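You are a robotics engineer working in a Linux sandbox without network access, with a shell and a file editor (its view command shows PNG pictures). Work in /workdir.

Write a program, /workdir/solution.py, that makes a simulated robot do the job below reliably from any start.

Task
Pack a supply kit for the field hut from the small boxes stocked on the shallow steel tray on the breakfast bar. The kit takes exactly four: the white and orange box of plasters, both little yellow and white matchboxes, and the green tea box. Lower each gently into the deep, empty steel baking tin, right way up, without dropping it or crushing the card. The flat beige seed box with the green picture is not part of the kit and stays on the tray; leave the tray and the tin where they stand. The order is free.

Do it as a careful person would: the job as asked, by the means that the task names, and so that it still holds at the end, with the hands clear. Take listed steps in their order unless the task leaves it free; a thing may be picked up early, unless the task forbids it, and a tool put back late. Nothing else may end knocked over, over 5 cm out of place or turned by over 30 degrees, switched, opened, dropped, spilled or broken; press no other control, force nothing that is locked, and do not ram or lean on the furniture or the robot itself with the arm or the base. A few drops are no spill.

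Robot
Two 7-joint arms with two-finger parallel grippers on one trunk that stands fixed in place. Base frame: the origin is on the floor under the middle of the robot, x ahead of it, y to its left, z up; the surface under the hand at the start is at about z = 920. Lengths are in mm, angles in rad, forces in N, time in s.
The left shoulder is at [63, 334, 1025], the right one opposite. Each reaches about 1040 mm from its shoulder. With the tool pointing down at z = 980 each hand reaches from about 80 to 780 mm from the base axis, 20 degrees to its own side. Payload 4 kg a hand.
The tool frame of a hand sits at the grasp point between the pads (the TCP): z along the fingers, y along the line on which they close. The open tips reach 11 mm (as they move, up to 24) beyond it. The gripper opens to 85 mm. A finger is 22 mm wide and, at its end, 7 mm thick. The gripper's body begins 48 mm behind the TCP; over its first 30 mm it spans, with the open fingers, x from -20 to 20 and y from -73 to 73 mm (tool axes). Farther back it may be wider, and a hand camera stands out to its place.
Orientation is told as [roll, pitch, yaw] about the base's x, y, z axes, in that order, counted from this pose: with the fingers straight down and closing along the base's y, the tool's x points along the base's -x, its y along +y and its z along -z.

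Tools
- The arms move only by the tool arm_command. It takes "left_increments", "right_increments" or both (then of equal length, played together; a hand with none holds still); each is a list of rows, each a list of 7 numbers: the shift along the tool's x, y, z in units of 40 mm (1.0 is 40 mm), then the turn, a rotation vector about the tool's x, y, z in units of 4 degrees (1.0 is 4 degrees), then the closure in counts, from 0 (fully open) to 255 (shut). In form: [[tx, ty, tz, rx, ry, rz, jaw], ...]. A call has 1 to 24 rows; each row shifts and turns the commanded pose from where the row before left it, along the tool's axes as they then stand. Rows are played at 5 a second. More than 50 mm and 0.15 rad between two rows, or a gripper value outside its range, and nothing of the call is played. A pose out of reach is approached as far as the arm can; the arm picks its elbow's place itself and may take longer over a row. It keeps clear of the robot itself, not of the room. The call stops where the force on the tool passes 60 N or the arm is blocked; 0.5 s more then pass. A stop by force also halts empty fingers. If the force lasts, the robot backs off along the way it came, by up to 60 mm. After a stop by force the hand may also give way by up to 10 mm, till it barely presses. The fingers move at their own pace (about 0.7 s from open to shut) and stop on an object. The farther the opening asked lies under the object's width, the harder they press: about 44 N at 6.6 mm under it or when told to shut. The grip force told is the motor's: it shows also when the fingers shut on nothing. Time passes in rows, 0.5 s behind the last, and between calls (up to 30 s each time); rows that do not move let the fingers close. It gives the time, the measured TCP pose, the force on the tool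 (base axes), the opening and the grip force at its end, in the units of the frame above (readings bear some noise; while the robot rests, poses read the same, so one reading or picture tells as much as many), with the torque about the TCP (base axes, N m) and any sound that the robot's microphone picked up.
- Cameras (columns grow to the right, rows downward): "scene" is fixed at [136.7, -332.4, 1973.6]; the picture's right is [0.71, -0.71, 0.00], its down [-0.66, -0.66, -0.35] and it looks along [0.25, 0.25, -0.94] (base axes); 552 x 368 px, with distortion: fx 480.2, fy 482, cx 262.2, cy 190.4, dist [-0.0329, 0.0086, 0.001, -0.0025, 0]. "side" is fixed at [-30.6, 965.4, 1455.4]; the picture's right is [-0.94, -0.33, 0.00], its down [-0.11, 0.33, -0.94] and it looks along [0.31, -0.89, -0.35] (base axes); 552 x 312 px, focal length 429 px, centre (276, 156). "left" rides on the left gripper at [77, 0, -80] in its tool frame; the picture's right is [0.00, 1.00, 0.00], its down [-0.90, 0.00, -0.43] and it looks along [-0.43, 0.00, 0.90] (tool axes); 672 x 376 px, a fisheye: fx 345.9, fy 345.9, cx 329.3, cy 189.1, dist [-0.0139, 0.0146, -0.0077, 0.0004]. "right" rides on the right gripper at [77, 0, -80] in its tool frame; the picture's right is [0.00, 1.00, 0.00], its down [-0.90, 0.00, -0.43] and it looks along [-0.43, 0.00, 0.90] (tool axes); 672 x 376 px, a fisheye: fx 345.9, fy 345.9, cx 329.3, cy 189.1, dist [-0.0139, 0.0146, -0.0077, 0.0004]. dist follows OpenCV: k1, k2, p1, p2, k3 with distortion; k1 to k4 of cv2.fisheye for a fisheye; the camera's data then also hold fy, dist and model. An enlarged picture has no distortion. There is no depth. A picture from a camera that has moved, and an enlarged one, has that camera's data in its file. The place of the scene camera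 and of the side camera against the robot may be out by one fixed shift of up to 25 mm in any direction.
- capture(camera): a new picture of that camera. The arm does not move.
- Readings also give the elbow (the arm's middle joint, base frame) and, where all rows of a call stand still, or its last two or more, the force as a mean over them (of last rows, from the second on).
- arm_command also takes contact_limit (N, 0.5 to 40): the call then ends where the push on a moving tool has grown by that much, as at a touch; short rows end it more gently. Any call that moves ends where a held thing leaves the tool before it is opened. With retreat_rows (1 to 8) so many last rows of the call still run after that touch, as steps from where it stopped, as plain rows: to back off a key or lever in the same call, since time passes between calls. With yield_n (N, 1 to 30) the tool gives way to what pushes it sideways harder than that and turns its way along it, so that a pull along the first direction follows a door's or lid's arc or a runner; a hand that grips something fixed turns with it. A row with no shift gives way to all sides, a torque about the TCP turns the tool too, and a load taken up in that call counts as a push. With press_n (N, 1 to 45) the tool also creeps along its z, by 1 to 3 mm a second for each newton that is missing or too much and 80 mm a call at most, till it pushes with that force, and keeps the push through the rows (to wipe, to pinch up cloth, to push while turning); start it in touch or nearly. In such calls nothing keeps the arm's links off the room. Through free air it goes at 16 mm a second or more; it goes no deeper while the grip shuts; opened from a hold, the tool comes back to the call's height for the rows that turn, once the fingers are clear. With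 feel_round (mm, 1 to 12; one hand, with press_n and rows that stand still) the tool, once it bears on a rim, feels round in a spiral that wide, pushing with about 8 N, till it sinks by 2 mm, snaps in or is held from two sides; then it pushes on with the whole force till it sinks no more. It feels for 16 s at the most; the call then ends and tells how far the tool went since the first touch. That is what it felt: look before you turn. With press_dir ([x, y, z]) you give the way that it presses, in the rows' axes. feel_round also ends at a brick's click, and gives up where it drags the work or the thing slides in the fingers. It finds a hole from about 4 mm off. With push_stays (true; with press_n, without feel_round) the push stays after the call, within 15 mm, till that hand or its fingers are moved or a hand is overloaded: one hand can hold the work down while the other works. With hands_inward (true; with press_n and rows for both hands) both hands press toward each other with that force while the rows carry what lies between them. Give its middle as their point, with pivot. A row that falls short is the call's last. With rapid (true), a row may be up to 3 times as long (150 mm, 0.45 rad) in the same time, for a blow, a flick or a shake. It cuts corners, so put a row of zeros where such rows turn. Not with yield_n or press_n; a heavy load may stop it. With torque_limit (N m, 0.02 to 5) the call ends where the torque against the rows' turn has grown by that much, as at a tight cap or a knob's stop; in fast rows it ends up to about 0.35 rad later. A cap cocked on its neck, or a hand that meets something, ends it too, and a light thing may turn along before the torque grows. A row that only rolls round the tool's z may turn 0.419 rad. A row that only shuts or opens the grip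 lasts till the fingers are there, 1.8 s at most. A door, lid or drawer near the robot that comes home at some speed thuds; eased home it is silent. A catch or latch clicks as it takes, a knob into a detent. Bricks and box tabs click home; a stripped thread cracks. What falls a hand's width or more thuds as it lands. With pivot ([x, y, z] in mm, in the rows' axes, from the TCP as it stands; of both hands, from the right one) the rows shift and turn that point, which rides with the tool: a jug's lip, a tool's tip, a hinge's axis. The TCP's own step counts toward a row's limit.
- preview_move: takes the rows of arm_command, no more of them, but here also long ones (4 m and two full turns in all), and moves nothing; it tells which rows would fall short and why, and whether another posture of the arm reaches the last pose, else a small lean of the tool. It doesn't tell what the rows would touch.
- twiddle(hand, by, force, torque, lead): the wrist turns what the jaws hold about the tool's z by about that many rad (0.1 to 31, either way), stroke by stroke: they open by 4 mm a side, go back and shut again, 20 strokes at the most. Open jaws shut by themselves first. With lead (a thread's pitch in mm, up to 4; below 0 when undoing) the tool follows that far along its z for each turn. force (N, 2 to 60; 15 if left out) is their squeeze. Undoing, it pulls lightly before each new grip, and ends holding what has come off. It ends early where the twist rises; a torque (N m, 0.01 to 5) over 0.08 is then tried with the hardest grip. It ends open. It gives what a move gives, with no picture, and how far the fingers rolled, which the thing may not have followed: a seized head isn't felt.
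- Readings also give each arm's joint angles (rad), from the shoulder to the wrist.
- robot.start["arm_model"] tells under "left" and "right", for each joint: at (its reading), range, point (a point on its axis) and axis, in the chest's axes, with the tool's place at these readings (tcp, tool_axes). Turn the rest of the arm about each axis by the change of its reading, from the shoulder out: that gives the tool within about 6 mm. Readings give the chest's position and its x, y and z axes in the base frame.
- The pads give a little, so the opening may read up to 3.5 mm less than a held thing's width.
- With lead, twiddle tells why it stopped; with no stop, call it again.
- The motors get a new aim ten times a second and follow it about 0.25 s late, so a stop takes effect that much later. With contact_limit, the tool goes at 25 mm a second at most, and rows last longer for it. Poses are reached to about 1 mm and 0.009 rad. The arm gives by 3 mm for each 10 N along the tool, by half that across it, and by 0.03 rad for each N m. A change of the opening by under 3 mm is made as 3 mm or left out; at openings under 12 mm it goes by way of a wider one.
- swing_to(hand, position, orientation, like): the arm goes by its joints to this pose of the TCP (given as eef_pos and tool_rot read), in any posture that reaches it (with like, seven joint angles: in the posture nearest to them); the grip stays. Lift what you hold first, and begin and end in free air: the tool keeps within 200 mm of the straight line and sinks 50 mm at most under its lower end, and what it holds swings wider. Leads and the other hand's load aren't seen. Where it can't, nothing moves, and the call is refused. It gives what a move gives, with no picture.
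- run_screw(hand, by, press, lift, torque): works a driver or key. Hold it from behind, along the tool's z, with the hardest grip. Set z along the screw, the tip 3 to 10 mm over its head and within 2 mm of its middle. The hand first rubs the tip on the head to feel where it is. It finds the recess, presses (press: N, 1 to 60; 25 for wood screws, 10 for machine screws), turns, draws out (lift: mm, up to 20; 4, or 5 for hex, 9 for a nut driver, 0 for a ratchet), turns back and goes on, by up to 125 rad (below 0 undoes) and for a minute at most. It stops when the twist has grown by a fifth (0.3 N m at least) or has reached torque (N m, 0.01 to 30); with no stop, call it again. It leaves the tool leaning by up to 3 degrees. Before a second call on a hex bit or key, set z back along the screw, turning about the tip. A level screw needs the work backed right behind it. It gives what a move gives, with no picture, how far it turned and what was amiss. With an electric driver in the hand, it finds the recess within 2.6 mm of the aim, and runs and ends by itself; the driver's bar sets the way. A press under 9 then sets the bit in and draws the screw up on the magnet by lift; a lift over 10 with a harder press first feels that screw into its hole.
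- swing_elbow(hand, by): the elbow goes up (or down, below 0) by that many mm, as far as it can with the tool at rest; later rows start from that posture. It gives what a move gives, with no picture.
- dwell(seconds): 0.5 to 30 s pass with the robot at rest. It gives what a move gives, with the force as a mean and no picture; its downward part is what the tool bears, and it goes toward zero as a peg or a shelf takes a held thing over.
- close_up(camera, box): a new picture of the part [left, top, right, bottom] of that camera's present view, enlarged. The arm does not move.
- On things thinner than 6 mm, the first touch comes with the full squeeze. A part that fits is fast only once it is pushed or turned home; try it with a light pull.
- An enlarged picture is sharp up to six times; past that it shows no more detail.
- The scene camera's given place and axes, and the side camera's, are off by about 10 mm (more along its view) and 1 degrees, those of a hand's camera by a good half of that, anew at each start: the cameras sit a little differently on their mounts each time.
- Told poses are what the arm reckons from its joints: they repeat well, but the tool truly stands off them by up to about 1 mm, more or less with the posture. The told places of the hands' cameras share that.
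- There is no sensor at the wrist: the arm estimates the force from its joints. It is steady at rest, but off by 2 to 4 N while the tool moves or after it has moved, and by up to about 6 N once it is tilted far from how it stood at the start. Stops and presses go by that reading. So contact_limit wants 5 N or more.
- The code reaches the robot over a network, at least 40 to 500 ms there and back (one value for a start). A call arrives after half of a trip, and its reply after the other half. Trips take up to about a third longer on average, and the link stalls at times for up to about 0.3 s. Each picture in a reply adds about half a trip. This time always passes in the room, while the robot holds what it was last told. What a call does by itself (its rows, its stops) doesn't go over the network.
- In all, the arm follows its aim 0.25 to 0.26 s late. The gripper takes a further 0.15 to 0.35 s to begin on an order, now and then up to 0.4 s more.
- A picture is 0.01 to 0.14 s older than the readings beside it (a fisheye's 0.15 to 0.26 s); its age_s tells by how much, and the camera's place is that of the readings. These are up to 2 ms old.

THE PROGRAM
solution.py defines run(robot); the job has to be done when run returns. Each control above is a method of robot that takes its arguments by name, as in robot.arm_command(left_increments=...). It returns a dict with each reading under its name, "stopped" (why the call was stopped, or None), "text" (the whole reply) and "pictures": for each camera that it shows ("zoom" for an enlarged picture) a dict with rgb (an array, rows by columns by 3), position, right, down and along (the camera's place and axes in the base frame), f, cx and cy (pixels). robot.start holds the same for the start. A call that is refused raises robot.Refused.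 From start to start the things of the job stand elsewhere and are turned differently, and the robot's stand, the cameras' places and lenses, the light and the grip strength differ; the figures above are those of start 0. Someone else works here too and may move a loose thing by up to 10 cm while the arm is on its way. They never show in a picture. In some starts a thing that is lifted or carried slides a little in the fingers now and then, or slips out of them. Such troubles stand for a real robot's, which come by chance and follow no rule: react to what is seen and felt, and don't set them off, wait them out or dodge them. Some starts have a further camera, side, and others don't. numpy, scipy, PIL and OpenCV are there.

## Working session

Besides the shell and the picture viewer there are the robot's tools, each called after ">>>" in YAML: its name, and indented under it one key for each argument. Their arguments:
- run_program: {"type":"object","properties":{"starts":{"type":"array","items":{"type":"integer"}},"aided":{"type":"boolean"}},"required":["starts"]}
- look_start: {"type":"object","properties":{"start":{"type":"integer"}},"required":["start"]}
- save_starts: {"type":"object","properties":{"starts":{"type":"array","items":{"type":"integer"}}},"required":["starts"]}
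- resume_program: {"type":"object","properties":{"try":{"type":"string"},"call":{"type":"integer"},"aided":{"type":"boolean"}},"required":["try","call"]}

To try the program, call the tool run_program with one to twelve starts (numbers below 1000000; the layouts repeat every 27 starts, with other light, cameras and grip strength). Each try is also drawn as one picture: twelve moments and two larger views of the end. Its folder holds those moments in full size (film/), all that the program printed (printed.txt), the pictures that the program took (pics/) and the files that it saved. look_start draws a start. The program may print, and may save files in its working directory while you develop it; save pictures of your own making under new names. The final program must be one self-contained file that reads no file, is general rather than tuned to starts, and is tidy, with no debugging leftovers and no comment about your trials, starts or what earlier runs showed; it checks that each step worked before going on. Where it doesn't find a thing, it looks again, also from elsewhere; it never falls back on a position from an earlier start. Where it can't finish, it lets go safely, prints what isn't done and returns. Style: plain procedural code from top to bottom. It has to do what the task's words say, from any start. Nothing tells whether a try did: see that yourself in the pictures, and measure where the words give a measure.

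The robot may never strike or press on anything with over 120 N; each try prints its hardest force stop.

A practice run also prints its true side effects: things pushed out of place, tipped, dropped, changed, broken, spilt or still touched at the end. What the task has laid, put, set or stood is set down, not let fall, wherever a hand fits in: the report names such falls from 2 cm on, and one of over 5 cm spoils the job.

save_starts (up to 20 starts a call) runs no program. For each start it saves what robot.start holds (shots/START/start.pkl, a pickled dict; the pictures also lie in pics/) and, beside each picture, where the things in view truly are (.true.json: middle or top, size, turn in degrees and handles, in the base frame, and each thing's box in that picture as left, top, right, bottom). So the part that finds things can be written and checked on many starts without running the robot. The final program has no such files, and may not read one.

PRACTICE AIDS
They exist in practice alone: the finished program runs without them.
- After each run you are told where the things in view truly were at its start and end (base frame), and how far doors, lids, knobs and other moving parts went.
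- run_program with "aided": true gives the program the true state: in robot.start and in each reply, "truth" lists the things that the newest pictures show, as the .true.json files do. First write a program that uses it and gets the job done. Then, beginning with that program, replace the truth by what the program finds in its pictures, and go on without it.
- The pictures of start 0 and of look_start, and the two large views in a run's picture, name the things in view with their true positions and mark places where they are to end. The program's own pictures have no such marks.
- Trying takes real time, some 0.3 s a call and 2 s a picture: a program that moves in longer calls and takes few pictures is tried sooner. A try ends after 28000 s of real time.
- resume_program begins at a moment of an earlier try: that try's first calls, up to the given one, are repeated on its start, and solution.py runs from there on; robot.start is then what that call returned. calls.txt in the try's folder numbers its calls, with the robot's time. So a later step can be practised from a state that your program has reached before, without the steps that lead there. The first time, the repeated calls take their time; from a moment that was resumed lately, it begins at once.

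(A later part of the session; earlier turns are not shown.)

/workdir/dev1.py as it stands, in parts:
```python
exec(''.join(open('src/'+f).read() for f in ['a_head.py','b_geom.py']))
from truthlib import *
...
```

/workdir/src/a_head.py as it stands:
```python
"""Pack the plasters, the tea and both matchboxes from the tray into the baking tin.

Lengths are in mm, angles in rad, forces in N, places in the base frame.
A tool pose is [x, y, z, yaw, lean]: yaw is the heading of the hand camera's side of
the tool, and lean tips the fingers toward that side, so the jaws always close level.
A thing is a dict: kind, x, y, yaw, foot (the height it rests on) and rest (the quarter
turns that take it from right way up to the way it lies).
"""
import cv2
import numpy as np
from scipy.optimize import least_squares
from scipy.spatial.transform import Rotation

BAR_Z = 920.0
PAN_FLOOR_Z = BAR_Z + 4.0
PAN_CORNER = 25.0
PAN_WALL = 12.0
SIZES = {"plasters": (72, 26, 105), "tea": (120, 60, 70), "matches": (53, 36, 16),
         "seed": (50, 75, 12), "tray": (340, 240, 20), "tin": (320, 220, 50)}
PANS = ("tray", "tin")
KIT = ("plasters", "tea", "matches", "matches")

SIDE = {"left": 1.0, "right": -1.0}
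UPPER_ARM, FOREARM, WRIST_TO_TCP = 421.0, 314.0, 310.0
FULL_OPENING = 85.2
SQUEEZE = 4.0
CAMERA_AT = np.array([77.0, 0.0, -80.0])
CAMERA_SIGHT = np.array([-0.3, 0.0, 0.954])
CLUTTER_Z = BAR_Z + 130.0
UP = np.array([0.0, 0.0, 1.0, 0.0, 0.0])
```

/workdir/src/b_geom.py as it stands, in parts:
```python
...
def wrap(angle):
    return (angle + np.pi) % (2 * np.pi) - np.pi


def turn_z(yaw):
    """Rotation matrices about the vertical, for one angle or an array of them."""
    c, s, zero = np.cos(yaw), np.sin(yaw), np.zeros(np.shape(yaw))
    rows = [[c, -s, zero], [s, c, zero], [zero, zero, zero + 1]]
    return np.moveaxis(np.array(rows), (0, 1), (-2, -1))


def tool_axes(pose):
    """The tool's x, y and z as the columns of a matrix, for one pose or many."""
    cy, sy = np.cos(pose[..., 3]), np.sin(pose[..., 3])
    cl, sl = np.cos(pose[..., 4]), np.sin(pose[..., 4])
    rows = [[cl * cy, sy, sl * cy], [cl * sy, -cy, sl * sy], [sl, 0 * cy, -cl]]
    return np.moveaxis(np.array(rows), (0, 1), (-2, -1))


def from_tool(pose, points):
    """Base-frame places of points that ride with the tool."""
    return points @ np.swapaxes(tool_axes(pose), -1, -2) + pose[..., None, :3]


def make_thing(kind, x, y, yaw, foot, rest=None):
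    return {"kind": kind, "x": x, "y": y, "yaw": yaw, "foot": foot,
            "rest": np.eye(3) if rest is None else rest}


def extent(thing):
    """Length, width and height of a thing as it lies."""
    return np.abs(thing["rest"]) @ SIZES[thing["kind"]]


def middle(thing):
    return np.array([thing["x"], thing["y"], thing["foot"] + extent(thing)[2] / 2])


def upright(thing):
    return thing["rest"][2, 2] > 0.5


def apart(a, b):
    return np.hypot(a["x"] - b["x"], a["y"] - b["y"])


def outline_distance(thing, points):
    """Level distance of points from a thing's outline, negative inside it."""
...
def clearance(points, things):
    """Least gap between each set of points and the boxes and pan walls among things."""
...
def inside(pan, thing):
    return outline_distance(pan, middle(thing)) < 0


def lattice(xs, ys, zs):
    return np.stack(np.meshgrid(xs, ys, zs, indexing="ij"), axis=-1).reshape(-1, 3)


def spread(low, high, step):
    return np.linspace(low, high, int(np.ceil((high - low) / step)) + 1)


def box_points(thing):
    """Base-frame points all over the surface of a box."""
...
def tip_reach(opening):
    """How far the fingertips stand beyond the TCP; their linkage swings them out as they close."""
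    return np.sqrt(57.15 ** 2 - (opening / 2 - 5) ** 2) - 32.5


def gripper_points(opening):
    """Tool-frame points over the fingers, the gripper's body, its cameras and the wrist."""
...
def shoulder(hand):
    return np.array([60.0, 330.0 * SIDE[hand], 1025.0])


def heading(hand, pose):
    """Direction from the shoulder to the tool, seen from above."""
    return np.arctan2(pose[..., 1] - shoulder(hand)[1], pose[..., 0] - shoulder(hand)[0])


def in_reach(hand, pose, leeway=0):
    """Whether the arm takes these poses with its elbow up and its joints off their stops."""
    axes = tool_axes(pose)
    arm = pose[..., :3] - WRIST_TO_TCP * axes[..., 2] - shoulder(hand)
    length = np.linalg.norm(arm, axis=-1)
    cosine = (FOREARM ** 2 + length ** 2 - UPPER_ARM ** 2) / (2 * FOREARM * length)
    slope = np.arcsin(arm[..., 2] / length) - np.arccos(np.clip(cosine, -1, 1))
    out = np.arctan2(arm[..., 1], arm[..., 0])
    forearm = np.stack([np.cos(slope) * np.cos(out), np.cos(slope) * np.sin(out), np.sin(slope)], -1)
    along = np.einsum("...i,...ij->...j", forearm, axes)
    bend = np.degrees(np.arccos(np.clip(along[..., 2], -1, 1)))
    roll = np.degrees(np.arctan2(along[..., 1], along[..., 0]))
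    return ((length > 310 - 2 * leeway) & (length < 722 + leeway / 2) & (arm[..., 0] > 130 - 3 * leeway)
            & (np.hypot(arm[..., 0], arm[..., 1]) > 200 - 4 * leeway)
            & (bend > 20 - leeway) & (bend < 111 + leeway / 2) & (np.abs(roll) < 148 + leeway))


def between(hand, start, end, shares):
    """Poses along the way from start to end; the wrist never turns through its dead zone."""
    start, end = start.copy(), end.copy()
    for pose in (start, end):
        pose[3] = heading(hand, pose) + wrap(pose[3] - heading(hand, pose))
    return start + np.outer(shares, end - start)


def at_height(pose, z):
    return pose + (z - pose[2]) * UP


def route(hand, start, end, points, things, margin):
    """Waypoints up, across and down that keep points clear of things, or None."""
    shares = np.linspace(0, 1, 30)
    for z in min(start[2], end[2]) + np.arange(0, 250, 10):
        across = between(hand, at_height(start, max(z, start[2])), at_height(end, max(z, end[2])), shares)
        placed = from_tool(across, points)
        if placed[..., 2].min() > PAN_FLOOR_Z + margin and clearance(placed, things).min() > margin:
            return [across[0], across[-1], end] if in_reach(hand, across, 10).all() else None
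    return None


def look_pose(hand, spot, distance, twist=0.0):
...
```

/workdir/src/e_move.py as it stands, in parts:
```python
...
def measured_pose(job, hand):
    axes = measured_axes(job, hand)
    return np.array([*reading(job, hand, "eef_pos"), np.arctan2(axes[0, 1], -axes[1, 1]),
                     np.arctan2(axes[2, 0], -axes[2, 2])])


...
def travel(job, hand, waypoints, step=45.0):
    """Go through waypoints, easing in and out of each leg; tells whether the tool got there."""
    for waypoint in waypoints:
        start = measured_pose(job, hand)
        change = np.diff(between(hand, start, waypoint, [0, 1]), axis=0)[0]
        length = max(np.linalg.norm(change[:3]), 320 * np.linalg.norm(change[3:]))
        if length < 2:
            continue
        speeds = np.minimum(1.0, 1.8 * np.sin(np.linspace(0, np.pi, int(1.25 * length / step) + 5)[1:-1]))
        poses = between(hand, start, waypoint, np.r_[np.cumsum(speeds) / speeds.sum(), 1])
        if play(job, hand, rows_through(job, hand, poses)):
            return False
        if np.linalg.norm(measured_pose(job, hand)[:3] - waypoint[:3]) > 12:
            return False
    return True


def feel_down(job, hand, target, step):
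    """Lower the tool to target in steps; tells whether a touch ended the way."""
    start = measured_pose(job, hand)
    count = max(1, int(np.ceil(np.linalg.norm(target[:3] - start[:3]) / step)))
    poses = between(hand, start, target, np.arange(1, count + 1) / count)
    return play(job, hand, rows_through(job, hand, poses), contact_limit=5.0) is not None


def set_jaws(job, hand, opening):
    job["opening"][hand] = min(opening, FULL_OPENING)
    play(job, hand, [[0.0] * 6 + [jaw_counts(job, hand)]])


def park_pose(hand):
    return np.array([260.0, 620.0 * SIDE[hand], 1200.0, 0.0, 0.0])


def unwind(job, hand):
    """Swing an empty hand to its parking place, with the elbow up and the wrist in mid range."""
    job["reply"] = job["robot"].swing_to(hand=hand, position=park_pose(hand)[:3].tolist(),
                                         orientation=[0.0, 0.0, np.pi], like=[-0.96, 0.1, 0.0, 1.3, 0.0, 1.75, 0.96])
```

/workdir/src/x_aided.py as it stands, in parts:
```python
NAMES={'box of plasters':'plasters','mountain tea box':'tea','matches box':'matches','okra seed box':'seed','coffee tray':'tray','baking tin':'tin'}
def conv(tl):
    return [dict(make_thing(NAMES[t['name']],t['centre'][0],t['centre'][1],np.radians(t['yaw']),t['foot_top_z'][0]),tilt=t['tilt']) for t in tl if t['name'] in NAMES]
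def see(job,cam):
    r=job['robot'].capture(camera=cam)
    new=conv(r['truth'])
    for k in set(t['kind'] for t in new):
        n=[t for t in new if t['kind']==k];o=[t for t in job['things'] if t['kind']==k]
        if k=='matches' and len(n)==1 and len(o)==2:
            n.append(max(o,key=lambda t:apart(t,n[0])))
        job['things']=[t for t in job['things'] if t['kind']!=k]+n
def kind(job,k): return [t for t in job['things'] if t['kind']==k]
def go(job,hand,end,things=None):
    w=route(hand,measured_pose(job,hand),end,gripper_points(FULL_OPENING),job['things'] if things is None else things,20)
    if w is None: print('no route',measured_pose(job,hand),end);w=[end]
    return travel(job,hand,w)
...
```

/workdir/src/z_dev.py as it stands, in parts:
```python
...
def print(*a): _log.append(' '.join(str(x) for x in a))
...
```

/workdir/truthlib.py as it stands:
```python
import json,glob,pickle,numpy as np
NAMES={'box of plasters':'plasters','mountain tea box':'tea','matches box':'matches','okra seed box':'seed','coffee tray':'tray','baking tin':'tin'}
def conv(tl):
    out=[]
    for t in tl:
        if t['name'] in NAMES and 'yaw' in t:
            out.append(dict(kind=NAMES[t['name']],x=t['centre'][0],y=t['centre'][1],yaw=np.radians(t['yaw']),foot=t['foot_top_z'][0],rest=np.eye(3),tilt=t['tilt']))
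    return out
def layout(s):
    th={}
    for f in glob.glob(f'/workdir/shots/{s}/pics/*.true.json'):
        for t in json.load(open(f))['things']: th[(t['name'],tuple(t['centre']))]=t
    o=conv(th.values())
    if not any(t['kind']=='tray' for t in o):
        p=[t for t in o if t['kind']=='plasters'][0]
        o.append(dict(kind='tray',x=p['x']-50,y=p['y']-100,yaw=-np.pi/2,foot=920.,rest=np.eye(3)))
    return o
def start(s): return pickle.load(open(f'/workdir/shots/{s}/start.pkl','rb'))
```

View /workdir/v/a.png

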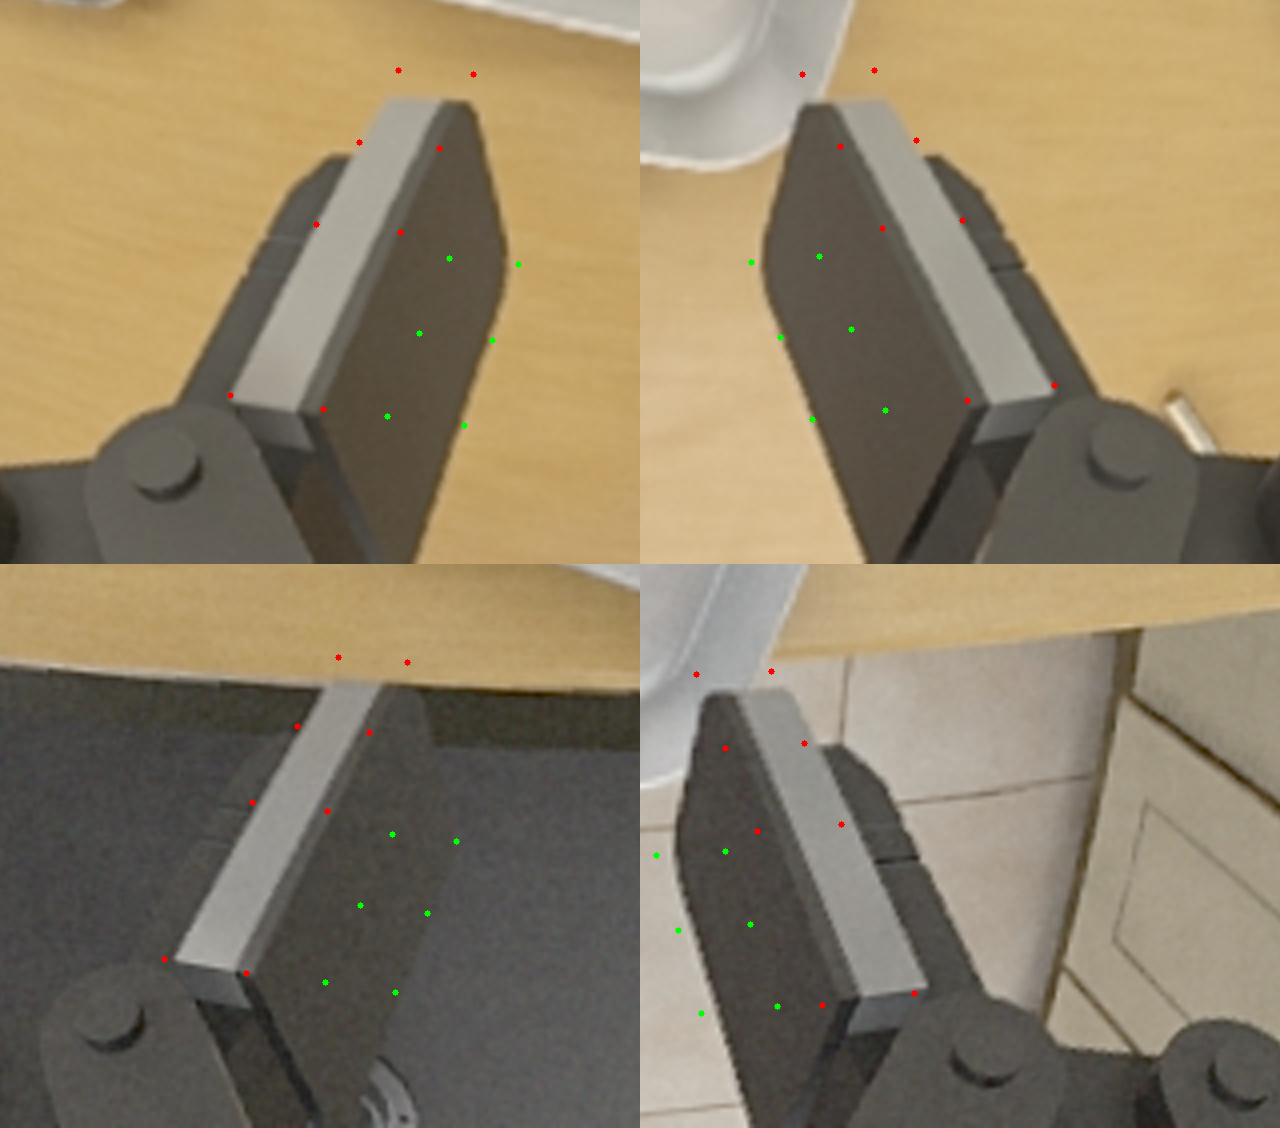

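```bash
cd /workdir; python3 - <<'E'
s=open('src/b_geom.py').read()
a=s.index('def in_reach(')
s=s[:a]+'''def in_reach(hand, pose, leeway=0):
    """Whether the arm takes these poses with its elbow up and its joints off their stops."""
    axes = tool_axes(pose)
    arm = pose[..., :3] - WRIST_TO_TCP * axes[..., 2] - shoulder(hand)
    length = np.linalg.norm(arm, axis=-1)
    cosine = (FOREARM ** 2 + length ** 2 - UPPER_ARM ** 2) / (2 * FOREARM * length)
    slope = np.arcsin(arm[..., 2] / length) - np.arccos(np.clip(cosine, -1, 1))
    out = np.arctan2(arm[..., 1], arm[..., 0])
    forearm = np.stack([np.cos(slope) * np.cos(out), np.cos(slope) * np.sin(out), np.sin(slope)], -1)
    along = np.einsum("...i,...ij->...j", forearm, axes)
    bend = np.degrees(np.arccos(np.clip(along[..., 2], -1, 1)))
    roll = np.degrees(np.arctan2(along[..., 1], along[..., 0]))
    return ((length > 310 - 2 * leeway) & (length < 722 + leeway / 2) & (arm[..., 0] > 130 - 3 * leeway)
            & (np.hypot(arm[..., 0], arm[..., 1]) > 200 - 4 * leeway)
            & (bend > 20 - leeway) & (bend < 110 + leeway / 2) & (np.abs(roll) < 148 + leeway))


def drawn_in(hand, poses):
    """The poses, each drawn level toward the shoulder as far as it takes to be in reach."""
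    inward = shoulder(hand) - poses[:, :3] + WRIST_TO_TCP * tool_axes(poses)[..., 2]
    inward = np.c_[inward[:, :2] / np.hypot(inward[:, :1], inward[:, 1:2]), np.zeros((len(poses), 3))]
    options = poses + np.arange(0, 200, 2)[:, None, None] * inward
    return options[in_reach(hand, options, 10).argmax(axis=0), np.arange(len(poses))]


def between(hand, start, end, shares):
    """Poses along the way from start to end; the wrist never turns through its dead zone."""
    start, end = start.copy(), end.copy()
    for pose in (start, end):
        pose[3] = heading(hand, pose) + wrap(pose[3] - heading(hand, pose))
    return start + np.outer(shares, end - start)


def at_height(pose, z):
    return pose + (z - pose[2]) * UP


def route(hand, start, end, points, things):
    """Waypoints up, across and down that keep the tool's points clear of things, or None."""
    for z in min(start[2], end[2]) + np.arange(0, 260, 10):
        waypoints = [start, at_height(start, max(z, start[2])), at_height(end, max(z, end[2])), end]
        legs = np.array([drawn_in(hand, between(hand, a, b, np.linspace(0, 1, 24)))
                         for a, b in zip(waypoints, waypoints[1:])])
        placed = from_tool(legs, points)
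        gaps = np.minimum(clearance(placed, things), placed[..., 2].min(axis=-1) - PAN_FLOOR_Z)
        if gaps[1].min() > TRAVEL_GAP and gaps[0].min() > min(gaps[0, 0] - 1, 4) \\
                and gaps[2].min() > min(gaps[2, -1] - 1, 4):
            return list(legs[:, -1]) if in_reach(hand, legs[:, 1:], 14).all() else None
    return None


def look_pose(hand, spot, distance, twist=0.0):
    """A pose from which the hand camera sees spot from that far, as nearly from above as reach allows."""
    options = lattice(np.radians(np.arange(-120, 121, 20)), np.radians(np.arange(0, 76, 5)), [0])
    poses = np.c_[np.zeros((len(options), 3)), heading(hand, spot) + options[:, 0], options[:, 1]]
    poses[:, :3] = spot - tool_axes(poses) @ (CAMERA_AT + distance * CAMERA_SIGHT)
    cost = np.abs(options[:, 1] - 0.3) + 0.2 * np.abs(options[:, 0] - twist) + 100 * ~in_reach(hand, poses)
    return poses[np.argmin(cost)] if cost.min() < 100 else None


'''
s=s.replace('''def apart(a, b):''','''def turns_to_go(thing):
    """How many quarter turns in the jaws it takes to stand a box right way up."""
    up = thing["rest"][:, 2]
    if abs(up[2]) > 0.5:
        return 0 if up[2] > 0 else 2
    return 1 if extent(thing)[int(abs(up[0]) > 0.5)] < WIDEST_GRIP else 2


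def carried(box, start, end):
    """A box as it lies after a tool that holds it has gone from start to end."""
    turn = tool_axes(end) @ tool_axes(start).T
    rest = np.round(turn_z(-end[3]) @ turn @ turn_z(box["yaw"]) @ box["rest"])
    x, y, z = end[:3] + turn @ (middle(box) - start[:3])
    return make_thing(box["kind"], x, y, end[3], z - np.abs(rest[2]) @ SIZES[box["kind"]] / 2, rest)


def apart(a, b):''')
s=s.replace('''def upright(thing):
    return thing["rest"][2, 2] > 0.5


''','')
open('src/b_geom.py','w').write(s)
s=open('src/a_head.py').read()
s=s.replace('SQUEEZE = 4.0\n','WIDEST_GRIP = 74.0\nSQUEEZE = 4.0\nTRAVEL_GAP = 22.0\n')
open('src/a_head.py','w').write(s)
s=open('src/e_move.py').read()
s=s.replace("poses = between(hand, start, waypoint, np.r_[np.cumsum(speeds) / speeds.sum(), 1])","poses = drawn_in(hand, between(hand, start, waypoint, np.r_[np.cumsum(speeds) / speeds.sum(), 1]))")
s=s.replace("[:3] - waypoint[:3]) > 12","[:3] - poses[-1, :3]) > 12")
open('src/e_move.py','w').write(s)
E
cat > src/d_plan.py <<'E'
# ---------------------------------------------------------------- planning

def shortfall(gap, wanted):
    """Cost of a gap that is tighter than wanted."""
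    return 2.0 * np.clip(1 - gap / wanted, 0, None) ** 2


def posture_cost(hand, poses):
    return 0.3 * (wrap(poses[..., 3] - heading(hand, poses)) / 2) ** 4


def exposure(points, pans):
    """Cost of low gripper parts beyond the pans and the strip between them, where clutter may stand."""
    tray, tin = pans["tray"], pans["tin"]
    start, run = middle(tray)[:2], middle(tin)[:2] - middle(tray)[:2]
    share = np.clip((points[..., :2] - start) @ run / (run @ run), 0, 1)
    strip = np.linalg.norm(points[..., :2] - start - share[..., None] * run, axis=-1) - 120
    beyond = np.minimum(np.minimum(outline_distance(tray, points), outline_distance(tin, points)), strip)
    return np.clip(np.minimum(beyond, CLUTTER_Z - points[..., 2]), 0, None).max(axis=-1) / 15


def grasp_poses(box, quarter, lean, shift, skew):
    """Tool poses with the pads on the upper part of a box, shift of its length off the middle."""
    size = extent(box)
    length, width, depth = size[quarter % 2], size[1 - quarter % 2], min(17.0, size[2] / 2)
    yaw = box["yaw"] + quarter * np.pi / 2
    places = middle(box) + [0, 0, size[2] / 2 - depth] + np.multiply.outer(shift * length, turn_z(yaw)[:, 0])
    poses = np.c_[places, yaw + skew, lean]
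    poses[:, :3] -= (tip_reach(width) - depth) * tool_axes(poses)[..., 2]
    tips = from_tool(poses, lattice([-11, 11], [0], [tip_reach(width - SQUEEZE)]))
    poses[:, 2] += np.clip(box["foot"] + 2.5 - tips[..., 2].min(axis=-1), 0, None)
    return poses


def grasps(box, others, pans):
    """All ways of taking a box that are in reach and touch nothing else, cheapest first."""
    lean, shift, skew = lattice(LEANS, [0, -0.15, 0.15, -0.3, 0.3], [0, -0.17, 0.17]).T
    found = []
    for quarter in range(4):
        width = extent(box)[1 - quarter % 2]
        if width > WIDEST_GRIP:
            continue
        poses = grasp_poses(box, quarter, lean, shift, skew)
        for opening in {min(width + slack, FULL_OPENING) for slack in (24, 12)}:
            wide, narrow = from_tool(poses, gripper_points(opening)), from_tool(poses, gripper_points(width + 10))
            points = np.concatenate([wide, narrow], axis=1)
            gap = clearance(points, others + list(pans.values()))
            free = (gap > 2) & (clearance(wide, [box]) > 4) & (points[..., 2].min(axis=-1) > box["foot"] + 2)
            cost = ((lean / 0.8) ** 2 + 0.5 * (lean < 0) + (shift / 0.25) ** 2 + 3 * (skew != 0) + width / 80
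                    + shortfall(gap, 12) + shortfall(opening - width, 24) + exposure(points, pans))
            for hand in SIDE:
                for k in np.flatnonzero(free & in_reach(hand, poses) & in_reach(hand, poses + 40 * UP, 14)):
                    found.append({"box": dict(box, yaw=box["yaw"] + skew[k]), "hand": hand, "pose": poses[k],
                                  "width": width, "opening": opening, "cost": cost[k] + posture_cost(hand, poses[k])})
    return sorted(found, key=lambda grasp: grasp["cost"])


def held_points(grasp):
    """Tool-frame points of a box in the jaws."""
    return (box_points(grasp["box"]) - grasp["pose"][:3]) @ tool_axes(grasp["pose"])


def carry_route(grasp, start, end, things):
    return route(grasp["hand"], start, end + SET_DOWN_GAP * UP,
                 np.r_[gripper_points(grasp["width"]), held_points(grasp)], things)


def best_place(grasp, lean, target, others, pans):
    """The best tool pose that stands a held box in the pan named target, and its cost; or None."""
    hand, pan, held = grasp["hand"], pans[target], held_points(grasp)
    half = extent(pan) / 2 - 30
    spots = lattice(spread(-half[0], half[0], 12), spread(-half[1], half[1], 12), np.radians(np.arange(0, 360, 15)))
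    spots[:, :2] = spots[:, :2] @ turn_z(pan["yaw"])[:2, :2].T + middle(pan)[:2]
    poses = np.c_[spots[:, :2], np.zeros(len(spots)), spots[:, 2] + pan["yaw"], np.full(len(spots), lean)]
    poses[:, :3] -= tool_axes(poses) @ held.mean(axis=0)
    poses[:, 2] += PAN_FLOOR_Z - from_tool(poses[0], held)[:, 2].min()
    gripper = gripper_points(min(grasp["width"] + RELEASE, FULL_OPENING))
    if from_tool(poses[0], gripper)[:, 2].min() < PAN_FLOOR_Z + 1.5:
        return None
    # The tin is filled from its far side, which keeps the way in free; on the tray, nearer is better.
    homeward = np.linalg.norm(spots[:, :2] - middle(pans["tin"])[:2] * [0, 1], axis=1)
    outward = (spots[:, :2] - middle(pan)[:2]) @ [0.8, -0.6]
    cost = (0.5 - outward / 300 if target == "tin" else (homeward - homeward.min()) / 100)
    cost += 0.3 * np.abs(np.sin(2 * spots[:, 2])) + posture_cost(hand, poses)
    keep = in_reach(hand, poses) & in_reach(hand, poses + 50 * UP, 10)
    things = others + list(pans.values())
    for points in (held, gripper):
        poses, cost = poses[keep], cost[keep]
        placed = from_tool(poses, points)
        gap = clearance(placed, things)
        cost, keep = cost + shortfall(gap, 22) + exposure(placed, pans), gap > 7
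    poses, cost = poses[keep], cost[keep]
    for k in np.argsort(cost)[:4]:
        if carry_route(grasp, grasp["pose"], poses[k], things):
            return poses[k], cost[k]
    return None


def plan_move(box, others, pans, target):
    """The cheapest grasp and place that bring a box into a pan, a quarter turn nearer upright if it isn't."""
    best, tries = None, 0
    for grasp in grasps(box, others, pans):
        if tries == 40 or best and grasp["cost"] > best["cost"] - 0.5:
            break
        for lean in grasp["pose"][4] + np.array([0, np.pi / 2, -np.pi / 2]):
            to_go = turns_to_go(carried(grasp["box"], grasp["pose"], np.r_[grasp["pose"][:4], lean]))
            if to_go != max(turns_to_go(box) - 1, 0) or not LEANS[0] - 0.01 < lean < LEANS[-1] + 0.01:
                continue
            tries += 1
            found = best_place(grasp, lean, target, others, pans)
            if found and (best is None or grasp["cost"] + found[1] < best["cost"]):
                best = dict(grasp, target=target, place=found[0], cost=grasp["cost"] + found[1])
            break
    return best


def plan_box(box, others, pans):
    """The next move for a box: into the tin, or first to a handier place on the tray."""
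    direct = plan_move(box, others, pans, "tin") if turns_to_go(box) < 2 else None
    if direct and direct["cost"] < RELAY_COST:
        return direct
    relay = plan_move(box, others, pans, "tray")
    if relay and turns_to_go(box) == 0:
        onward = plan_move(carried(relay["box"], relay["pose"], relay["place"]), others, pans, "tin")
        if onward is None or direct and onward["cost"] > direct["cost"] - 2:
            return direct
    return relay or direct


E
python3 - <<'E'
s=open('/workdir/src/a_head.py').read()
s=s.replace('TRAVEL_GAP = 22.0\n','RELEASE = 12.0\nTRAVEL_GAP = 22.0\nSET_DOWN_GAP = 28.0\nLEANS = np.radians([-15, 0, 15, 25, 35, 45, 55, 65, 75])\nRELAY_COST = 4.5\n')
open('/workdir/src/a_head.py','w').write(s)
E
cat > tplan.py <<'E'
import time,sys
exec(''.join(open('src/'+f).read() for f in ['a_head.py','b_geom.py','d_plan.py']))
from truthlib import *
order=sys.argv[1].split(',');tot=[];T0=time.time();rel=0
for s in range(27):
    o=layout(s);pans={t['kind']:t for t in o if t['kind'] in PANS}
    boxes=[t for t in o if t['kind'] not in PANS];line=f'{s:2d} ';t0=time.time();cs=[]
    for b in sorted([b for b in boxes if b['kind']!='seed'],key=lambda b:(order.index(b['kind'][0]),b['y'])):
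        for _ in range(3):
            p=plan_box(b,[x for x in boxes if x is not b],pans)
            if p is None: line+=f"| {b['kind'][:3]} NONE ";cs.append(20);break
            line+=f"|{b['kind'][0]} {p['hand'][0]}{np.degrees(p['pose'][4]):.0f} w{p['width']:.0f} {p['cost']:.1f}{'>' if p['target']=='tray' else ''}"
            b.update(carried(p['box'],p['pose'],p['place']));cs.append(p['cost'])
            if p['target']=='tin':break
            rel+=1
    tot.append(sum(cs))
    if len(sys.argv)>2 or max(cs)>3.5: print(line,'%.1fs'%(time.time()-t0))
print(order,np.mean(tot),rel,time.time()-T0)
E
export OMP_NUM_THREADS=1; (python3 tplan.py p,t,m > o1.txt &  python3 tplan.py t,p,m > o2.txt; wait); cat o1.txt o2.txt
```

```text
 6 |p l15 w26 1.1|t l15 w60 1.4|m r15 w36 1.2|m r35 w36 5.1 6.6s
11 |p l25 w72 2.6|t r45 w60 5.4|m r15 w53 2.4|m l0 w36 1.6>|m r15 w36 2.9 9.3s
12 |p l25 w26 1.6|t r35 w60 1.7|m r15 w36 1.6|m l35 w36 5.5 4.1s
17 |p l25 w26 1.2|t r15 w60 1.7|m r15 w36 1.6|m l0 w36 1.6>|m r0 w36 3.8 9.2s
25 |p l25 w26 1.2|t l15 w60 2.0|m r15 w36 2.1|m r35 w36 4.1 4.0s
['p', 't', 'm'] 6.9745699346196215 3 103.99501299858093
 6 |t l15 w60 1.4|p l15 w26 1.2|m r15 w36 1.3|m r35 w36 4.3 2.0s
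11 |t r55 w60 5.8>|t r25 w60 1.6|p l25 w72 2.6|m r15 w53 2.4|m l0 w36 1.6>|m r15 w36 2.9 9.3s
12 |t r35 w60 1.7|p l25 w26 1.6|m r15 w36 1.6|m l35 w36 5.5 4.1s
25 |t l15 w60 1.6|p l25 w26 1.3|m r25 w36 1.7|m r35 w36 4.1 1.8s
['t', 'p', 'm'] 6.749216665479929 3 83.6102123260498
```

```bash
cd /workdir; export OMP_NUM_THREADS=1; (python3 tplan.py m,t,p > o1.txt &  python3 tplan.py t,m,p > o2.txt; wait); cat o1.txt o2.txt
```

```text
11 |m r15 w53 1.0|m r35 w36 1.7|t r55 w60 5.0>|t r25 w60 2.2|p l25 w72 2.6 2.7s
['m', 't', 'p'] 5.787604857788149 2 48.231778144836426
11 |t r55 w60 5.8>|t r25 w60 1.6|m r15 w53 1.3|m l25 w36 2.1|p l25 w72 3.4 4.3s
['t', 'm', 'p'] 5.855795341753717 1 46.280638456344604
```

```bash
cd /workdir; sed -i 's/^KIT = .*/KIT = ("matches", "matches", "tea", "plasters")/' src/a_head.py; python3 - <<'E'
s=open('src/x_aided.py').read()
a=s.index('def go(')
s=s[:a].replace("if t['name'] in NAMES]","if t['name'] in NAMES and 'yaw' in t]")+'''def go(job,hand,end):
    w=route(hand,measured_pose(job,hand),end,gripper_points(FULL_OPENING),job['things'])
    if w is None: print('no route',measured_pose(job,hand),end);w=[end]
    return travel(job,hand,w)
def back(p):
    far=p.copy();far[:3]-=90*tool_axes(p)[:,2];return far
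def job_run(robot):
    job=dict(robot=robot,reply=robot.start,opening=dict(left=85.2,right=85.2),things=conv(robot.start['truth']))
    unwind(job,'left');unwind(job,'right');see(job,'scene')
    if not kind(job,'tray'):
        p=kind(job,'plasters')[0];job['things'].append(make_thing('tray',p['x']-50,p['y']-100,-np.pi/2,920))
    for k in ('tin','tray'):
        go(job,'right',look_pose('right',middle(kind(job,k)[0]),340));see(job,'right')
    last='right'
    for it in range(12):
        pans={k:kind(job,k)[0] for k in PANS};tin=pans['tin']
        boxes=[t for t in job['things'] if t['kind'] not in PANS]
        todo=sorted([b for b in boxes if b['kind']!='seed' and not inside(tin,b)],key=lambda b:(KIT.index(b['kind']),b['y']))
        todo=[b for b in todo if b['tilt']<10]
        if not todo: break
        b=todo[0];others=[x for x in boxes if x is not b]
        p=plan_box(b,others,pans)
        if p is None: print('no plan');break
        hand=p['hand'];print('PLAN',b['kind'],hand,p['pose'],p['place'],p['width'],p['opening'],round(p['cost'],1))
        if last!=hand: go(job,last,park_pose(last))
        last=hand
        job['opening'][hand]=FULL_OPENING
        hov=at_height(p['pose'],b['foot']+extent(b)[2]+45);far=back(hov)
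        go(job,hand,far);see(job,hand)
        if min(apart(b,t) for t in kind(job,b['kind']))>3: print('moved at far');continue
        job['opening'][hand]=p['opening']
        travel(job,hand,[hov]);see(job,hand)
        if min(apart(b,t) for t in kind(job,b['kind']))>3: print('moved at hover');continue
        touched=feel_down(job,hand,p['pose'],5);see(job,hand)
        print('down',touched,measured_pose(job,hand)-p['pose'])
        if min(apart(b,t) for t in kind(job,b['kind']))>3: print('moved at grasp');travel(job,hand,[hov]);continue
        set_jaws(job,hand,p['width']-SQUEEZE)
        w=carry_route(p,p['pose'],p['place'],others+list(pans.values()))
        ok=travel(job,hand,w[:1],25)
        ok=ok and travel(job,hand,w[1:2],35);see(job,hand);see(job,'scene')
        if ok and apart(tin,kind(job,'tin')[0])>3: print('TIN MOVED');break
        ok=ok and travel(job,hand,w[2:],20)
        if ok:
            touched=feel_down(job,hand,p['place']-8*UP,2)
            print('set',touched,measured_pose(job,hand)-p['place'])
        else: print('LOST')
        set_jaws(job,hand,p['width']+12)
        here=measured_pose(job,hand);hov=at_height(here,max(here[2],PAN_FLOOR_Z+extent(b)[2]+45))
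        travel(job,hand,[hov]);job['opening'][hand]=FULL_OPENING;travel(job,hand,[back(hov)]);see(job,hand)
        if not ok: go(job,hand,park_pose(hand));see(job,'scene')
    if last=='left': go(job,last,park_pose(last))
    job['opening']['right']=FULL_OPENING
    go(job,'right',look_pose('right',middle(kind(job,'tin')[0]),340));see(job,'right')
    go(job,'right',park_pose('right'));see(job,'scene')
'''
open('src/x_aided.py','w').write(s)
E
cat src/a_head.py src/b_geom.py src/d_plan.py src/e_move.py src/x_aided.py src/z_dev.py > solution.py
```

```text
(no output)
```

>>> run_program:
  starts: [27,30,31,34,35,38,40,41,44,48,49,52]
  aided: true

```text
start 27: the program ran to its end; ended at 167 s after 85 calls; force stops 0; side effects: none; picture: runs/007_start27/film.png
truly, at the start (base frame, mm): box of plasters middle [436.0, 180.0, 976.0], turned -90.0 degrees; baking tin middle [416.0, -379.0, 945.0], turned -108.0 degrees; matches box middle [336.0, 180.0, 932.0], turned -90.0 degrees; matches box middle [336.0, 80.0, 932.0], turned -90.0 degrees; mountain tea box middle [436.0, 0.0, 959.0], turned -90.0 degrees; coffee tray middle [386.0, 80.0, 930.0], turned -90.0 degrees; okra seed box middle [336.0, -20.0, 930.0], turned -90.0 degrees
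truly, at the end (base frame, mm): box of plasters middle [445.0, -475.0, 976.0], turned 72.0 degrees; baking tin middle [416.0, -379.0, 945.0], turned -108.0 degrees; matches box middle [456.0, -367.0, 932.0], turned 162.0 degrees; matches box middle [398.0, -435.0, 932.0], turned -108.0 degrees; mountain tea box middle [444.0, -363.0, 975.0], turned 162.0 degrees; ballpoint pen middle [349.0, -732.0, 924.0], turned -130.0 degrees; biscuit tin lid middle [655.0, -685.0, 1021.0], turned to -0.0 degrees (shut 0.0, open 110.0)
truly, parts that move: biscuit tin lid turns from 0 (shut) to 110 (open) degrees: -0 at the start, -0 to -0 on the way, -0 at the end; front van wheels turns from 0 (shut) to 360 (open) degrees: -0 at the start, -0 to -0 on the way, -0 at the end; rear van wheels turns from 0 (shut) to 360 (open) degrees: -0 at the start, -0 to -0 on the way, -0 at the end

start 30: the program ran to its end; ended at 181 s after 87 calls; force stops 0; side effects: none; picture: runs/007_start30/film.png
truly, at the start (base frame, mm): box of plasters middle [642.0, 184.0, 976.0], turned -90.0 degrees; baking tin middle [438.0, -294.0, 945.0], turned 120.0 degrees; matches box middle [542.0, 184.0, 932.0], turned -90.0 degrees; matches box middle [542.0, 84.0, 932.0], turned -90.0 degrees; mountain tea box middle [642.0, 4.0, 959.0], turned -90.0 degrees; okra seed box middle [542.0, -16.0, 930.0], turned -90.0 degrees; coffee tray middle [592.0, 84.0, 930.0], turned -90.0 degrees
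truly, at the end (base frame, mm): box of plasters middle [395.0, -264.0, 976.0], turned -60.0 degrees; baking tin middle [438.0, -294.0, 945.0], turned 120.0 degrees; matches box middle [466.0, -251.0, 932.0], turned -150.0 degrees; matches box middle [467.0, -345.0, 932.0], turned -60.0 degrees; mountain tea box middle [474.0, -356.0, 975.0], turned 120.0 degrees; ballpoint pen middle [399.0, -632.0, 924.0], turned -130.0 degrees
truly, parts that move: biscuit tin lid turns from 0 (shut) to 110 (open) degrees: -0 at the start, -0 to -0 on the way, -0 at the end; front van wheels turns from 0 (shut) to 360 (open) degrees: -0 at the start, -0 to -0 on the way, -0 at the end; rear van wheels turns from 0 (shut) to 360 (open) degrees: -0 at the start, -0 to -0 on the way, -0 at the end

start 31: the program ran to its end; ended at 166 s after 83 calls; force stops 0; side effects: none; picture: runs/007_start31/film.png
truly, at the start (base frame, mm): box of plasters middle [642.0, 272.0, 976.0], turned -90.0 degrees; baking tin middle [621.0, -288.0, 945.0], turned -10.0 degrees; matches box middle [542.0, 272.0, 932.0], turned -90.0 degrees; matches box middle [542.0, 172.0, 932.0], turned -90.0 degrees; mountain tea box middle [642.0, 92.0, 959.0], turned -90.0 degrees; okra seed box middle [542.0, 72.0, 930.0], turned -90.0 degrees; coffee tray middle [592.0, 172.0, 930.0], turned -90.0 degrees
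truly, at the end (base frame, mm): box of plasters middle [667.0, -238.0, 976.0], turned -25.0 degrees; baking tin middle [621.0, -288.0, 945.0], turned -10.0 degrees; matches box middle [631.0, -301.0, 932.0], turned 170.0 degrees; matches box middle [702.0, -314.0, 932.0], turned -100.0 degrees; mountain tea box middle [549.0, -286.0, 959.0], turned -100.0 degrees; ballpoint pen middle [399.0, -732.0, 924.0], turned -130.0 degrees
truly, parts that move: front van wheels turns from 0 (shut) to 360 (open) degrees: -0 at the start, -0 to -0 on the way, -0 at the end; biscuit tin lid turns from 0 (shut) to 110 (open) degrees: -0 at the start, -0 to -0 on the way, -0 at the end; rear van wheels turns from 0 (shut) to 360 (open) degrees: -0 at the start, -0 to -0 on the way, -0 at the end

start 34: the program ran to its end; ended at 190 s after 92 calls; force stops 0; side effects: none; picture: runs/007_start34/film.png
truly, at the start (base frame, mm): box of plasters middle [642.0, 311.0, 976.0], turned -90.0 degrees; baking tin middle [595.0, -295.0, 945.0], turned 11.0 degrees; matches box middle [542.0, 311.0, 932.0], turned -90.0 degrees; matches box middle [542.0, 211.0, 932.0], turned -90.0 degrees; mountain tea box middle [642.0, 131.0, 959.0], turned -90.0 degrees; okra seed box middle [542.0, 111.0, 930.0], turned -90.0 degrees; coffee tray middle [592.0, 211.0, 930.0], turned -90.0 degrees
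truly, at the end (base frame, mm): box of plasters middle [678.0, -221.0, 976.0], turned -19.0 degrees; baking tin middle [595.0, -295.0, 945.0], turned 11.0 degrees; matches box middle [589.0, -261.0, 932.0], turned 101.0 degrees; matches box middle [679.0, -290.0, 932.0], turned -79.0 degrees; mountain tea box middle [528.0, -321.0, 959.0], turned 101.0 degrees; ballpoint pen middle [399.0, -682.0, 924.0], turned -130.0 degrees
truly, parts that move: biscuit tin lid turns from 0 (shut) to 110 (open) degrees: -0 at the start, -0 to -0 on the way, -0 at the end; front van wheels turns from 0 (shut) to 360 (open) degrees: -0 at the start, -0 to -0 on the way, -0 at the end; rear van wheels turns from 0 (shut) to 360 (open) degrees: -0 at the start, -0 to -0 on the way, -0 at the end

start 35: the program ran to its end; ended at 156 s after 84 calls; force stops 0; side effects: none; picture: runs/007_start35/film.png
truly, at the start (base frame, mm): box of plasters middle [523.0, 230.0, 976.0], turned -90.0 degrees; baking tin middle [530.0, -316.0, 945.0], turned -87.0 degrees; matches box middle [423.0, 230.0, 932.0], turned -90.0 degrees; matches box middle [423.0, 130.0, 932.0], turned -90.0 degrees; mountain tea box middle [523.0, 50.0, 959.0], turned -90.0 degrees; coffee tray middle [473.0, 130.0, 930.0], turned -90.0 degrees; okra seed box middle [423.0, 30.0, 930.0], turned -90.0 degrees
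truly, at the end (base frame, mm): box of plasters middle [560.0, -233.0, 976.0], turned -177.0 degrees; baking tin middle [530.0, -316.0, 945.0], turned -87.0 degrees; matches box middle [563.0, -291.0, 932.0], turned -177.0 degrees; matches box middle [533.0, -375.0, 932.0], turned -87.0 degrees; mountain tea box middle [534.0, -387.0, 975.0], turned 93.0 degrees; ballpoint pen middle [449.0, -682.0, 924.0], turned -130.0 degrees
truly, parts that move: biscuit tin lid turns from 0 (shut) to 110 (open) degrees: -0 at the start, -0 to -0 on the way, -0 at the end; front van wheels turns from 0 (shut) to 360 (open) degrees: -0 at the start, -0 to -0 on the way, -0 at the end; rear van wheels turns from 0 (shut) to 360 (open) degrees: -0 at the start, -0 to -0 on the way, -0 at the end

start 38: the program ran to its end; ended at 208 s after 105 calls; force stops 0; side effects: none; picture: runs/007_start38/film.png
truly, at the start (base frame, mm): box of plasters middle [759.0, 180.0, 976.0], turned -90.0 degrees; baking tin middle [634.0, -303.0, 945.0], turned -53.0 degrees; matches box middle [659.0, 180.0, 932.0], turned -90.0 degrees; matches box middle [659.0, 80.0, 932.0], turned -90.0 degrees; mountain tea box middle [759.0, 0.0, 959.0], turned -90.0 degrees; okra seed box middle [659.0, -20.0, 930.0], turned -90.0 degrees; coffee tray middle [709.0, 80.0, 930.0], turned -90.0 degrees
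truly, at the end (base frame, mm): box of plasters middle [601.0, -314.0, 976.0], turned -143.0 degrees; baking tin middle [634.0, -303.0, 945.0], turned -53.0 degrees; matches box middle [670.0, -275.0, 932.0], turned -143.0 degrees; matches box middle [693.0, -362.0, 932.0], turned -143.0 degrees; mountain tea box middle [601.0, -239.0, 959.0], turned -144.0 degrees; ballpoint pen middle [449.0, -732.0, 924.0], turned -130.0 degrees
truly, parts that move: front van wheels turns from 0 (shut) to 360 (open) degrees: -0 at the start, -0 to -0 on the way, -0 at the end; biscuit tin lid turns from 0 (shut) to 110 (open) degrees: -0 at the start, -0 to -0 on the way, -0 at the end; rear van wheels turns from 0 (shut) to 360 (open) degrees: -0 at the start, -0 to -0 on the way, -0 at the end

start 40: the program ran to its end; ended at 158 s after 84 calls; force stops 0; side effects: none; picture: runs/007_start40/film.png
truly, at the start (base frame, mm): box of plasters middle [512.0, 230.0, 976.0], turned -90.0 degrees; baking tin middle [535.0, -310.0, 945.0], turned -16.0 degrees; matches box middle [412.0, 230.0, 932.0], turned -90.0 degrees; matches box middle [412.0, 130.0, 932.0], turned -90.0 degrees; mountain tea box middle [512.0, 50.0, 959.0], turned -90.0 degrees; coffee tray middle [462.0, 130.0, 930.0], turned -90.0 degrees; okra seed box middle [412.0, 30.0, 930.0], turned -90.0 degrees
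truly, at the end (base frame, mm): box of plasters middle [513.0, -255.0, 976.0], turned 164.0 degrees; baking tin middle [535.0, -310.0, 945.0], turned -16.0 degrees; matches box middle [520.0, -317.0, 932.0], turned 164.0 degrees; matches box middle [589.0, -336.0, 932.0], turned -106.0 degrees; mountain tea box middle [585.0, -348.0, 975.0], turned -106.0 degrees; ballpoint pen middle [349.0, -682.0, 924.0], turned -130.0 degrees; biscuit tin lid middle [655.0, -635.0, 1021.0], turned to -0.0 degrees (shut 0.0, open 110.0)
truly, parts that move: biscuit tin lid turns from 0 (shut) to 110 (open) degrees: -0 at the start, -0 to -0 on the way, -0 at the end; front van wheels turns from 0 (shut) to 360 (open) degrees: -0 at the start, -0 to -0 on the way, -0 at the end; rear van wheels turns from 0 (shut) to 360 (open) degrees: -0 at the start, -0 to -0 on the way, -0 at the end

start 41: the program ran to its end; ended at 175 s after 86 calls; force stops 0; side effects: none; picture: runs/007_start41/film.png
truly, at the start (base frame, mm): box of plasters middle [564.0, 230.0, 976.0], turned -90.0 degrees; baking tin middle [720.0, -350.0, 945.0], turned 10.0 degrees; matches box middle [464.0, 230.0, 932.0], turned -90.0 degrees; matches box middle [464.0, 130.0, 932.0], turned -90.0 degrees; mountain tea box middle [564.0, 50.0, 959.0], turned -90.0 degrees; coffee tray middle [514.0, 130.0, 930.0], turned -90.0 degrees; okra seed box middle [464.0, 30.0, 930.0], turned -90.0 degrees
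truly, at the end (base frame, mm): box of plasters middle [798.0, -303.0, 976.0], turned -171.0 degrees; baking tin middle [720.0, -350.0, 945.0], turned 9.0 degrees; matches box middle [805.0, -359.0, 932.0], turned -170.0 degrees; matches box middle [722.0, -362.0, 932.0], turned -80.0 degrees; mountain tea box middle [650.0, -363.0, 959.0], turned 100.0 degrees; ballpoint pen middle [399.0, -682.0, 924.0], turned -130.0 degrees
truly, parts that move: front van wheels turns from 0 (shut) to 360 (open) degrees: -0 at the start, -0 to -0 on the way, -0 at the end; biscuit tin lid turns from 0 (shut) to 110 (open) degrees: -0 at the start, -0 to -0 on the way, -0 at the end; rear van wheels turns from 0 (shut) to 360 (open) degrees: -0 at the start, -0 to -0 on the way, -0 at the end

start 44: the program ran to its end; ended at 176 s after 84 calls; force stops 0; side effects: none; picture: runs/007_start44/film.png
truly, at the start (base frame, mm): box of plasters middle [642.0, 176.0, 976.0], turned -90.0 degrees; baking tin middle [548.0, -269.0, 945.0], turned 165.0 degrees; matches box middle [542.0, 176.0, 932.0], turned -90.0 degrees; matches box middle [542.0, 76.0, 932.0], turned -90.0 degrees; mountain tea box middle [642.0, -4.0, 959.0], turned -90.0 degrees; okra seed box middle [542.0, -24.0, 930.0], turned -90.0 degrees
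truly, at the end (base frame, mm): box of plasters middle [518.0, -202.0, 976.0], turned -15.0 degrees; baking tin middle [548.0, -269.0, 945.0], turned 165.0 degrees; matches box middle [531.0, -289.0, 932.0], turned 165.0 degrees; matches box middle [602.0, -295.0, 932.0], turned -105.0 degrees; mountain tea box middle [599.0, -306.0, 975.0], turned -105.0 degrees; ballpoint pen middle [399.0, -632.0, 924.0], turned -130.0 degrees
truly, parts that move: biscuit tin lid turns from 0 (shut) to 110 (open) degrees: -0 at the start, -0 to -0 on the way, -0 at the end; front van wheels turns from 0 (shut) to 360 (open) degrees: -0 at the start, -0 to -0 on the way, -0 at the end; rear van wheels turns from 0 (shut) to 360 (open) degrees: -0 at the start, -0 to -0 on the way, -0 at the end

start 48: the program ran to its end; ended at 163 s after 93 calls; force stops 0; side effects: none; picture: runs/007_start48/film.png
truly, at the start (base frame, mm): box of plasters middle [692.0, 99.0, 976.0], turned -90.0 degrees; baking tin middle [474.0, -354.0, 945.0], turned -92.0 degrees; matches box middle [592.0, 99.0, 932.0], turned -90.0 degrees; matches box middle [592.0, -1.0, 932.0], turned -90.0 degrees; mountain tea box middle [692.0, -81.0, 959.0], turned -90.0 degrees; coffee tray middle [642.0, -1.0, 930.0], turned -90.0 degrees; okra seed box middle [592.0, -101.0, 930.0], turned -90.0 degrees
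truly, at the end (base frame, mm): box of plasters middle [524.0, -261.0, 976.0], turned -2.0 degrees; baking tin middle [474.0, -354.0, 945.0], turned -92.0 degrees; matches box middle [510.0, -320.0, 932.0], turned -92.0 degrees; matches box middle [470.0, -413.0, 932.0], turned -92.0 degrees; mountain tea box middle [442.0, -306.0, 959.0], turned -92.0 degrees; ballpoint pen middle [449.0, -732.0, 924.0], turned -130.0 degrees
truly, parts that move: biscuit tin lid turns from 0 (shut) to 110 (open) degrees: -0 at the start, -0 to -0 on the way, -0 at the end; front van wheels turns from 0 (shut) to 360 (open) degrees: -0 at the start, -0 to -0 on the way, -0 at the end; rear van wheels turns from 0 (shut) to 360 (open) degrees: -0 at the start, -0 to -0 on the way, -0 at the end

start 49: the program ran to its end; ended at 169 s after 89 calls; force stops 0; side effects: none; picture: runs/007_start49/film.png
truly, at the start (base frame, mm): box of plasters middle [707.0, 280.0, 976.0], turned -90.0 degrees; baking tin middle [607.0, -179.0, 945.0], turned 3.0 degrees; matches box middle [607.0, 280.0, 932.0], turned -90.0 degrees; matches box middle [607.0, 180.0, 932.0], turned -90.0 degrees; mountain tea box middle [707.0, 100.0, 959.0], turned -90.0 degrees; okra seed box middle [607.0, 80.0, 930.0], turned -90.0 degrees; coffee tray middle [657.0, 180.0, 930.0], turned -90.0 degrees
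truly, at the end (base frame, mm): box of plasters middle [595.0, -111.0, 976.0], turned 3.0 degrees; baking tin middle [607.0, -179.0, 945.0], turned 3.0 degrees; matches box middle [514.0, -161.0, 932.0], turned 3.0 degrees; matches box middle [596.0, -166.0, 932.0], turned -177.0 degrees; mountain tea box middle [693.0, -186.0, 959.0], turned -72.0 degrees; ballpoint pen middle [349.0, -632.0, 924.0], turned -130.0 degrees; biscuit tin lid middle [655.0, -585.0, 1021.0], turned to -0.0 degrees (shut 0.0, open 110.0)
truly, parts that move: biscuit tin lid turns from 0 (shut) to 110 (open) degrees: -0 at the start, -0 to -0 on the way, -0 at the end; front van wheels turns from 0 (shut) to 360 (open) degrees: -0 at the start, -0 to -0 on the way, -0 at the end; rear van wheels turns from 0 (shut) to 360 (open) degrees: -0 at the start, -0 to -0 on the way, -0 at the end

start 52: the program ran to its end; ended at 223 s after 98 calls; force stops 0; side effects: none; picture: runs/007_start52/film.png
truly, at the start (base frame, mm): box of plasters middle [642.0, 336.0, 976.0], turned -90.0 degrees; baking tin middle [676.0, -149.0, 945.0], turned -32.0 degrees; matches box middle [542.0, 336.0, 932.0], turned -90.0 degrees; matches box middle [542.0, 236.0, 932.0], turned -90.0 degrees; mountain tea box middle [642.0, 156.0, 959.0], turned -90.0 degrees; okra seed box middle [542.0, 136.0, 930.0], turned -90.0 degrees; coffee tray middle [592.0, 236.0, 930.0], turned -90.0 degrees
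truly, at the end (base frame, mm): box of plasters middle [566.0, -147.0, 976.0], turned 148.0 degrees; baking tin middle [676.0, -149.0, 945.0], turned -32.0 degrees; matches box middle [755.0, -199.0, 932.0], turned 148.0 degrees; matches box middle [662.0, -128.0, 932.0], turned 148.0 degrees; mountain tea box middle [672.0, -134.0, 975.0], turned -32.0 degrees; ballpoint pen middle [399.0, -632.0, 924.0], turned -130.0 degrees
truly, parts that move: front van wheels turns from 0 (shut) to 360 (open) degrees: -0 at the start, -0 to -0 on the way, -0 at the end; rear van wheels turns from 0 (shut) to 360 (open) degrees: -0 at the start, -0 to -0 on the way, -0 at the end; biscuit tin lid turns from 0 (shut) to 110 (open) degrees: -0 at the start, -0 to -0 on the way, -0 at the end
```

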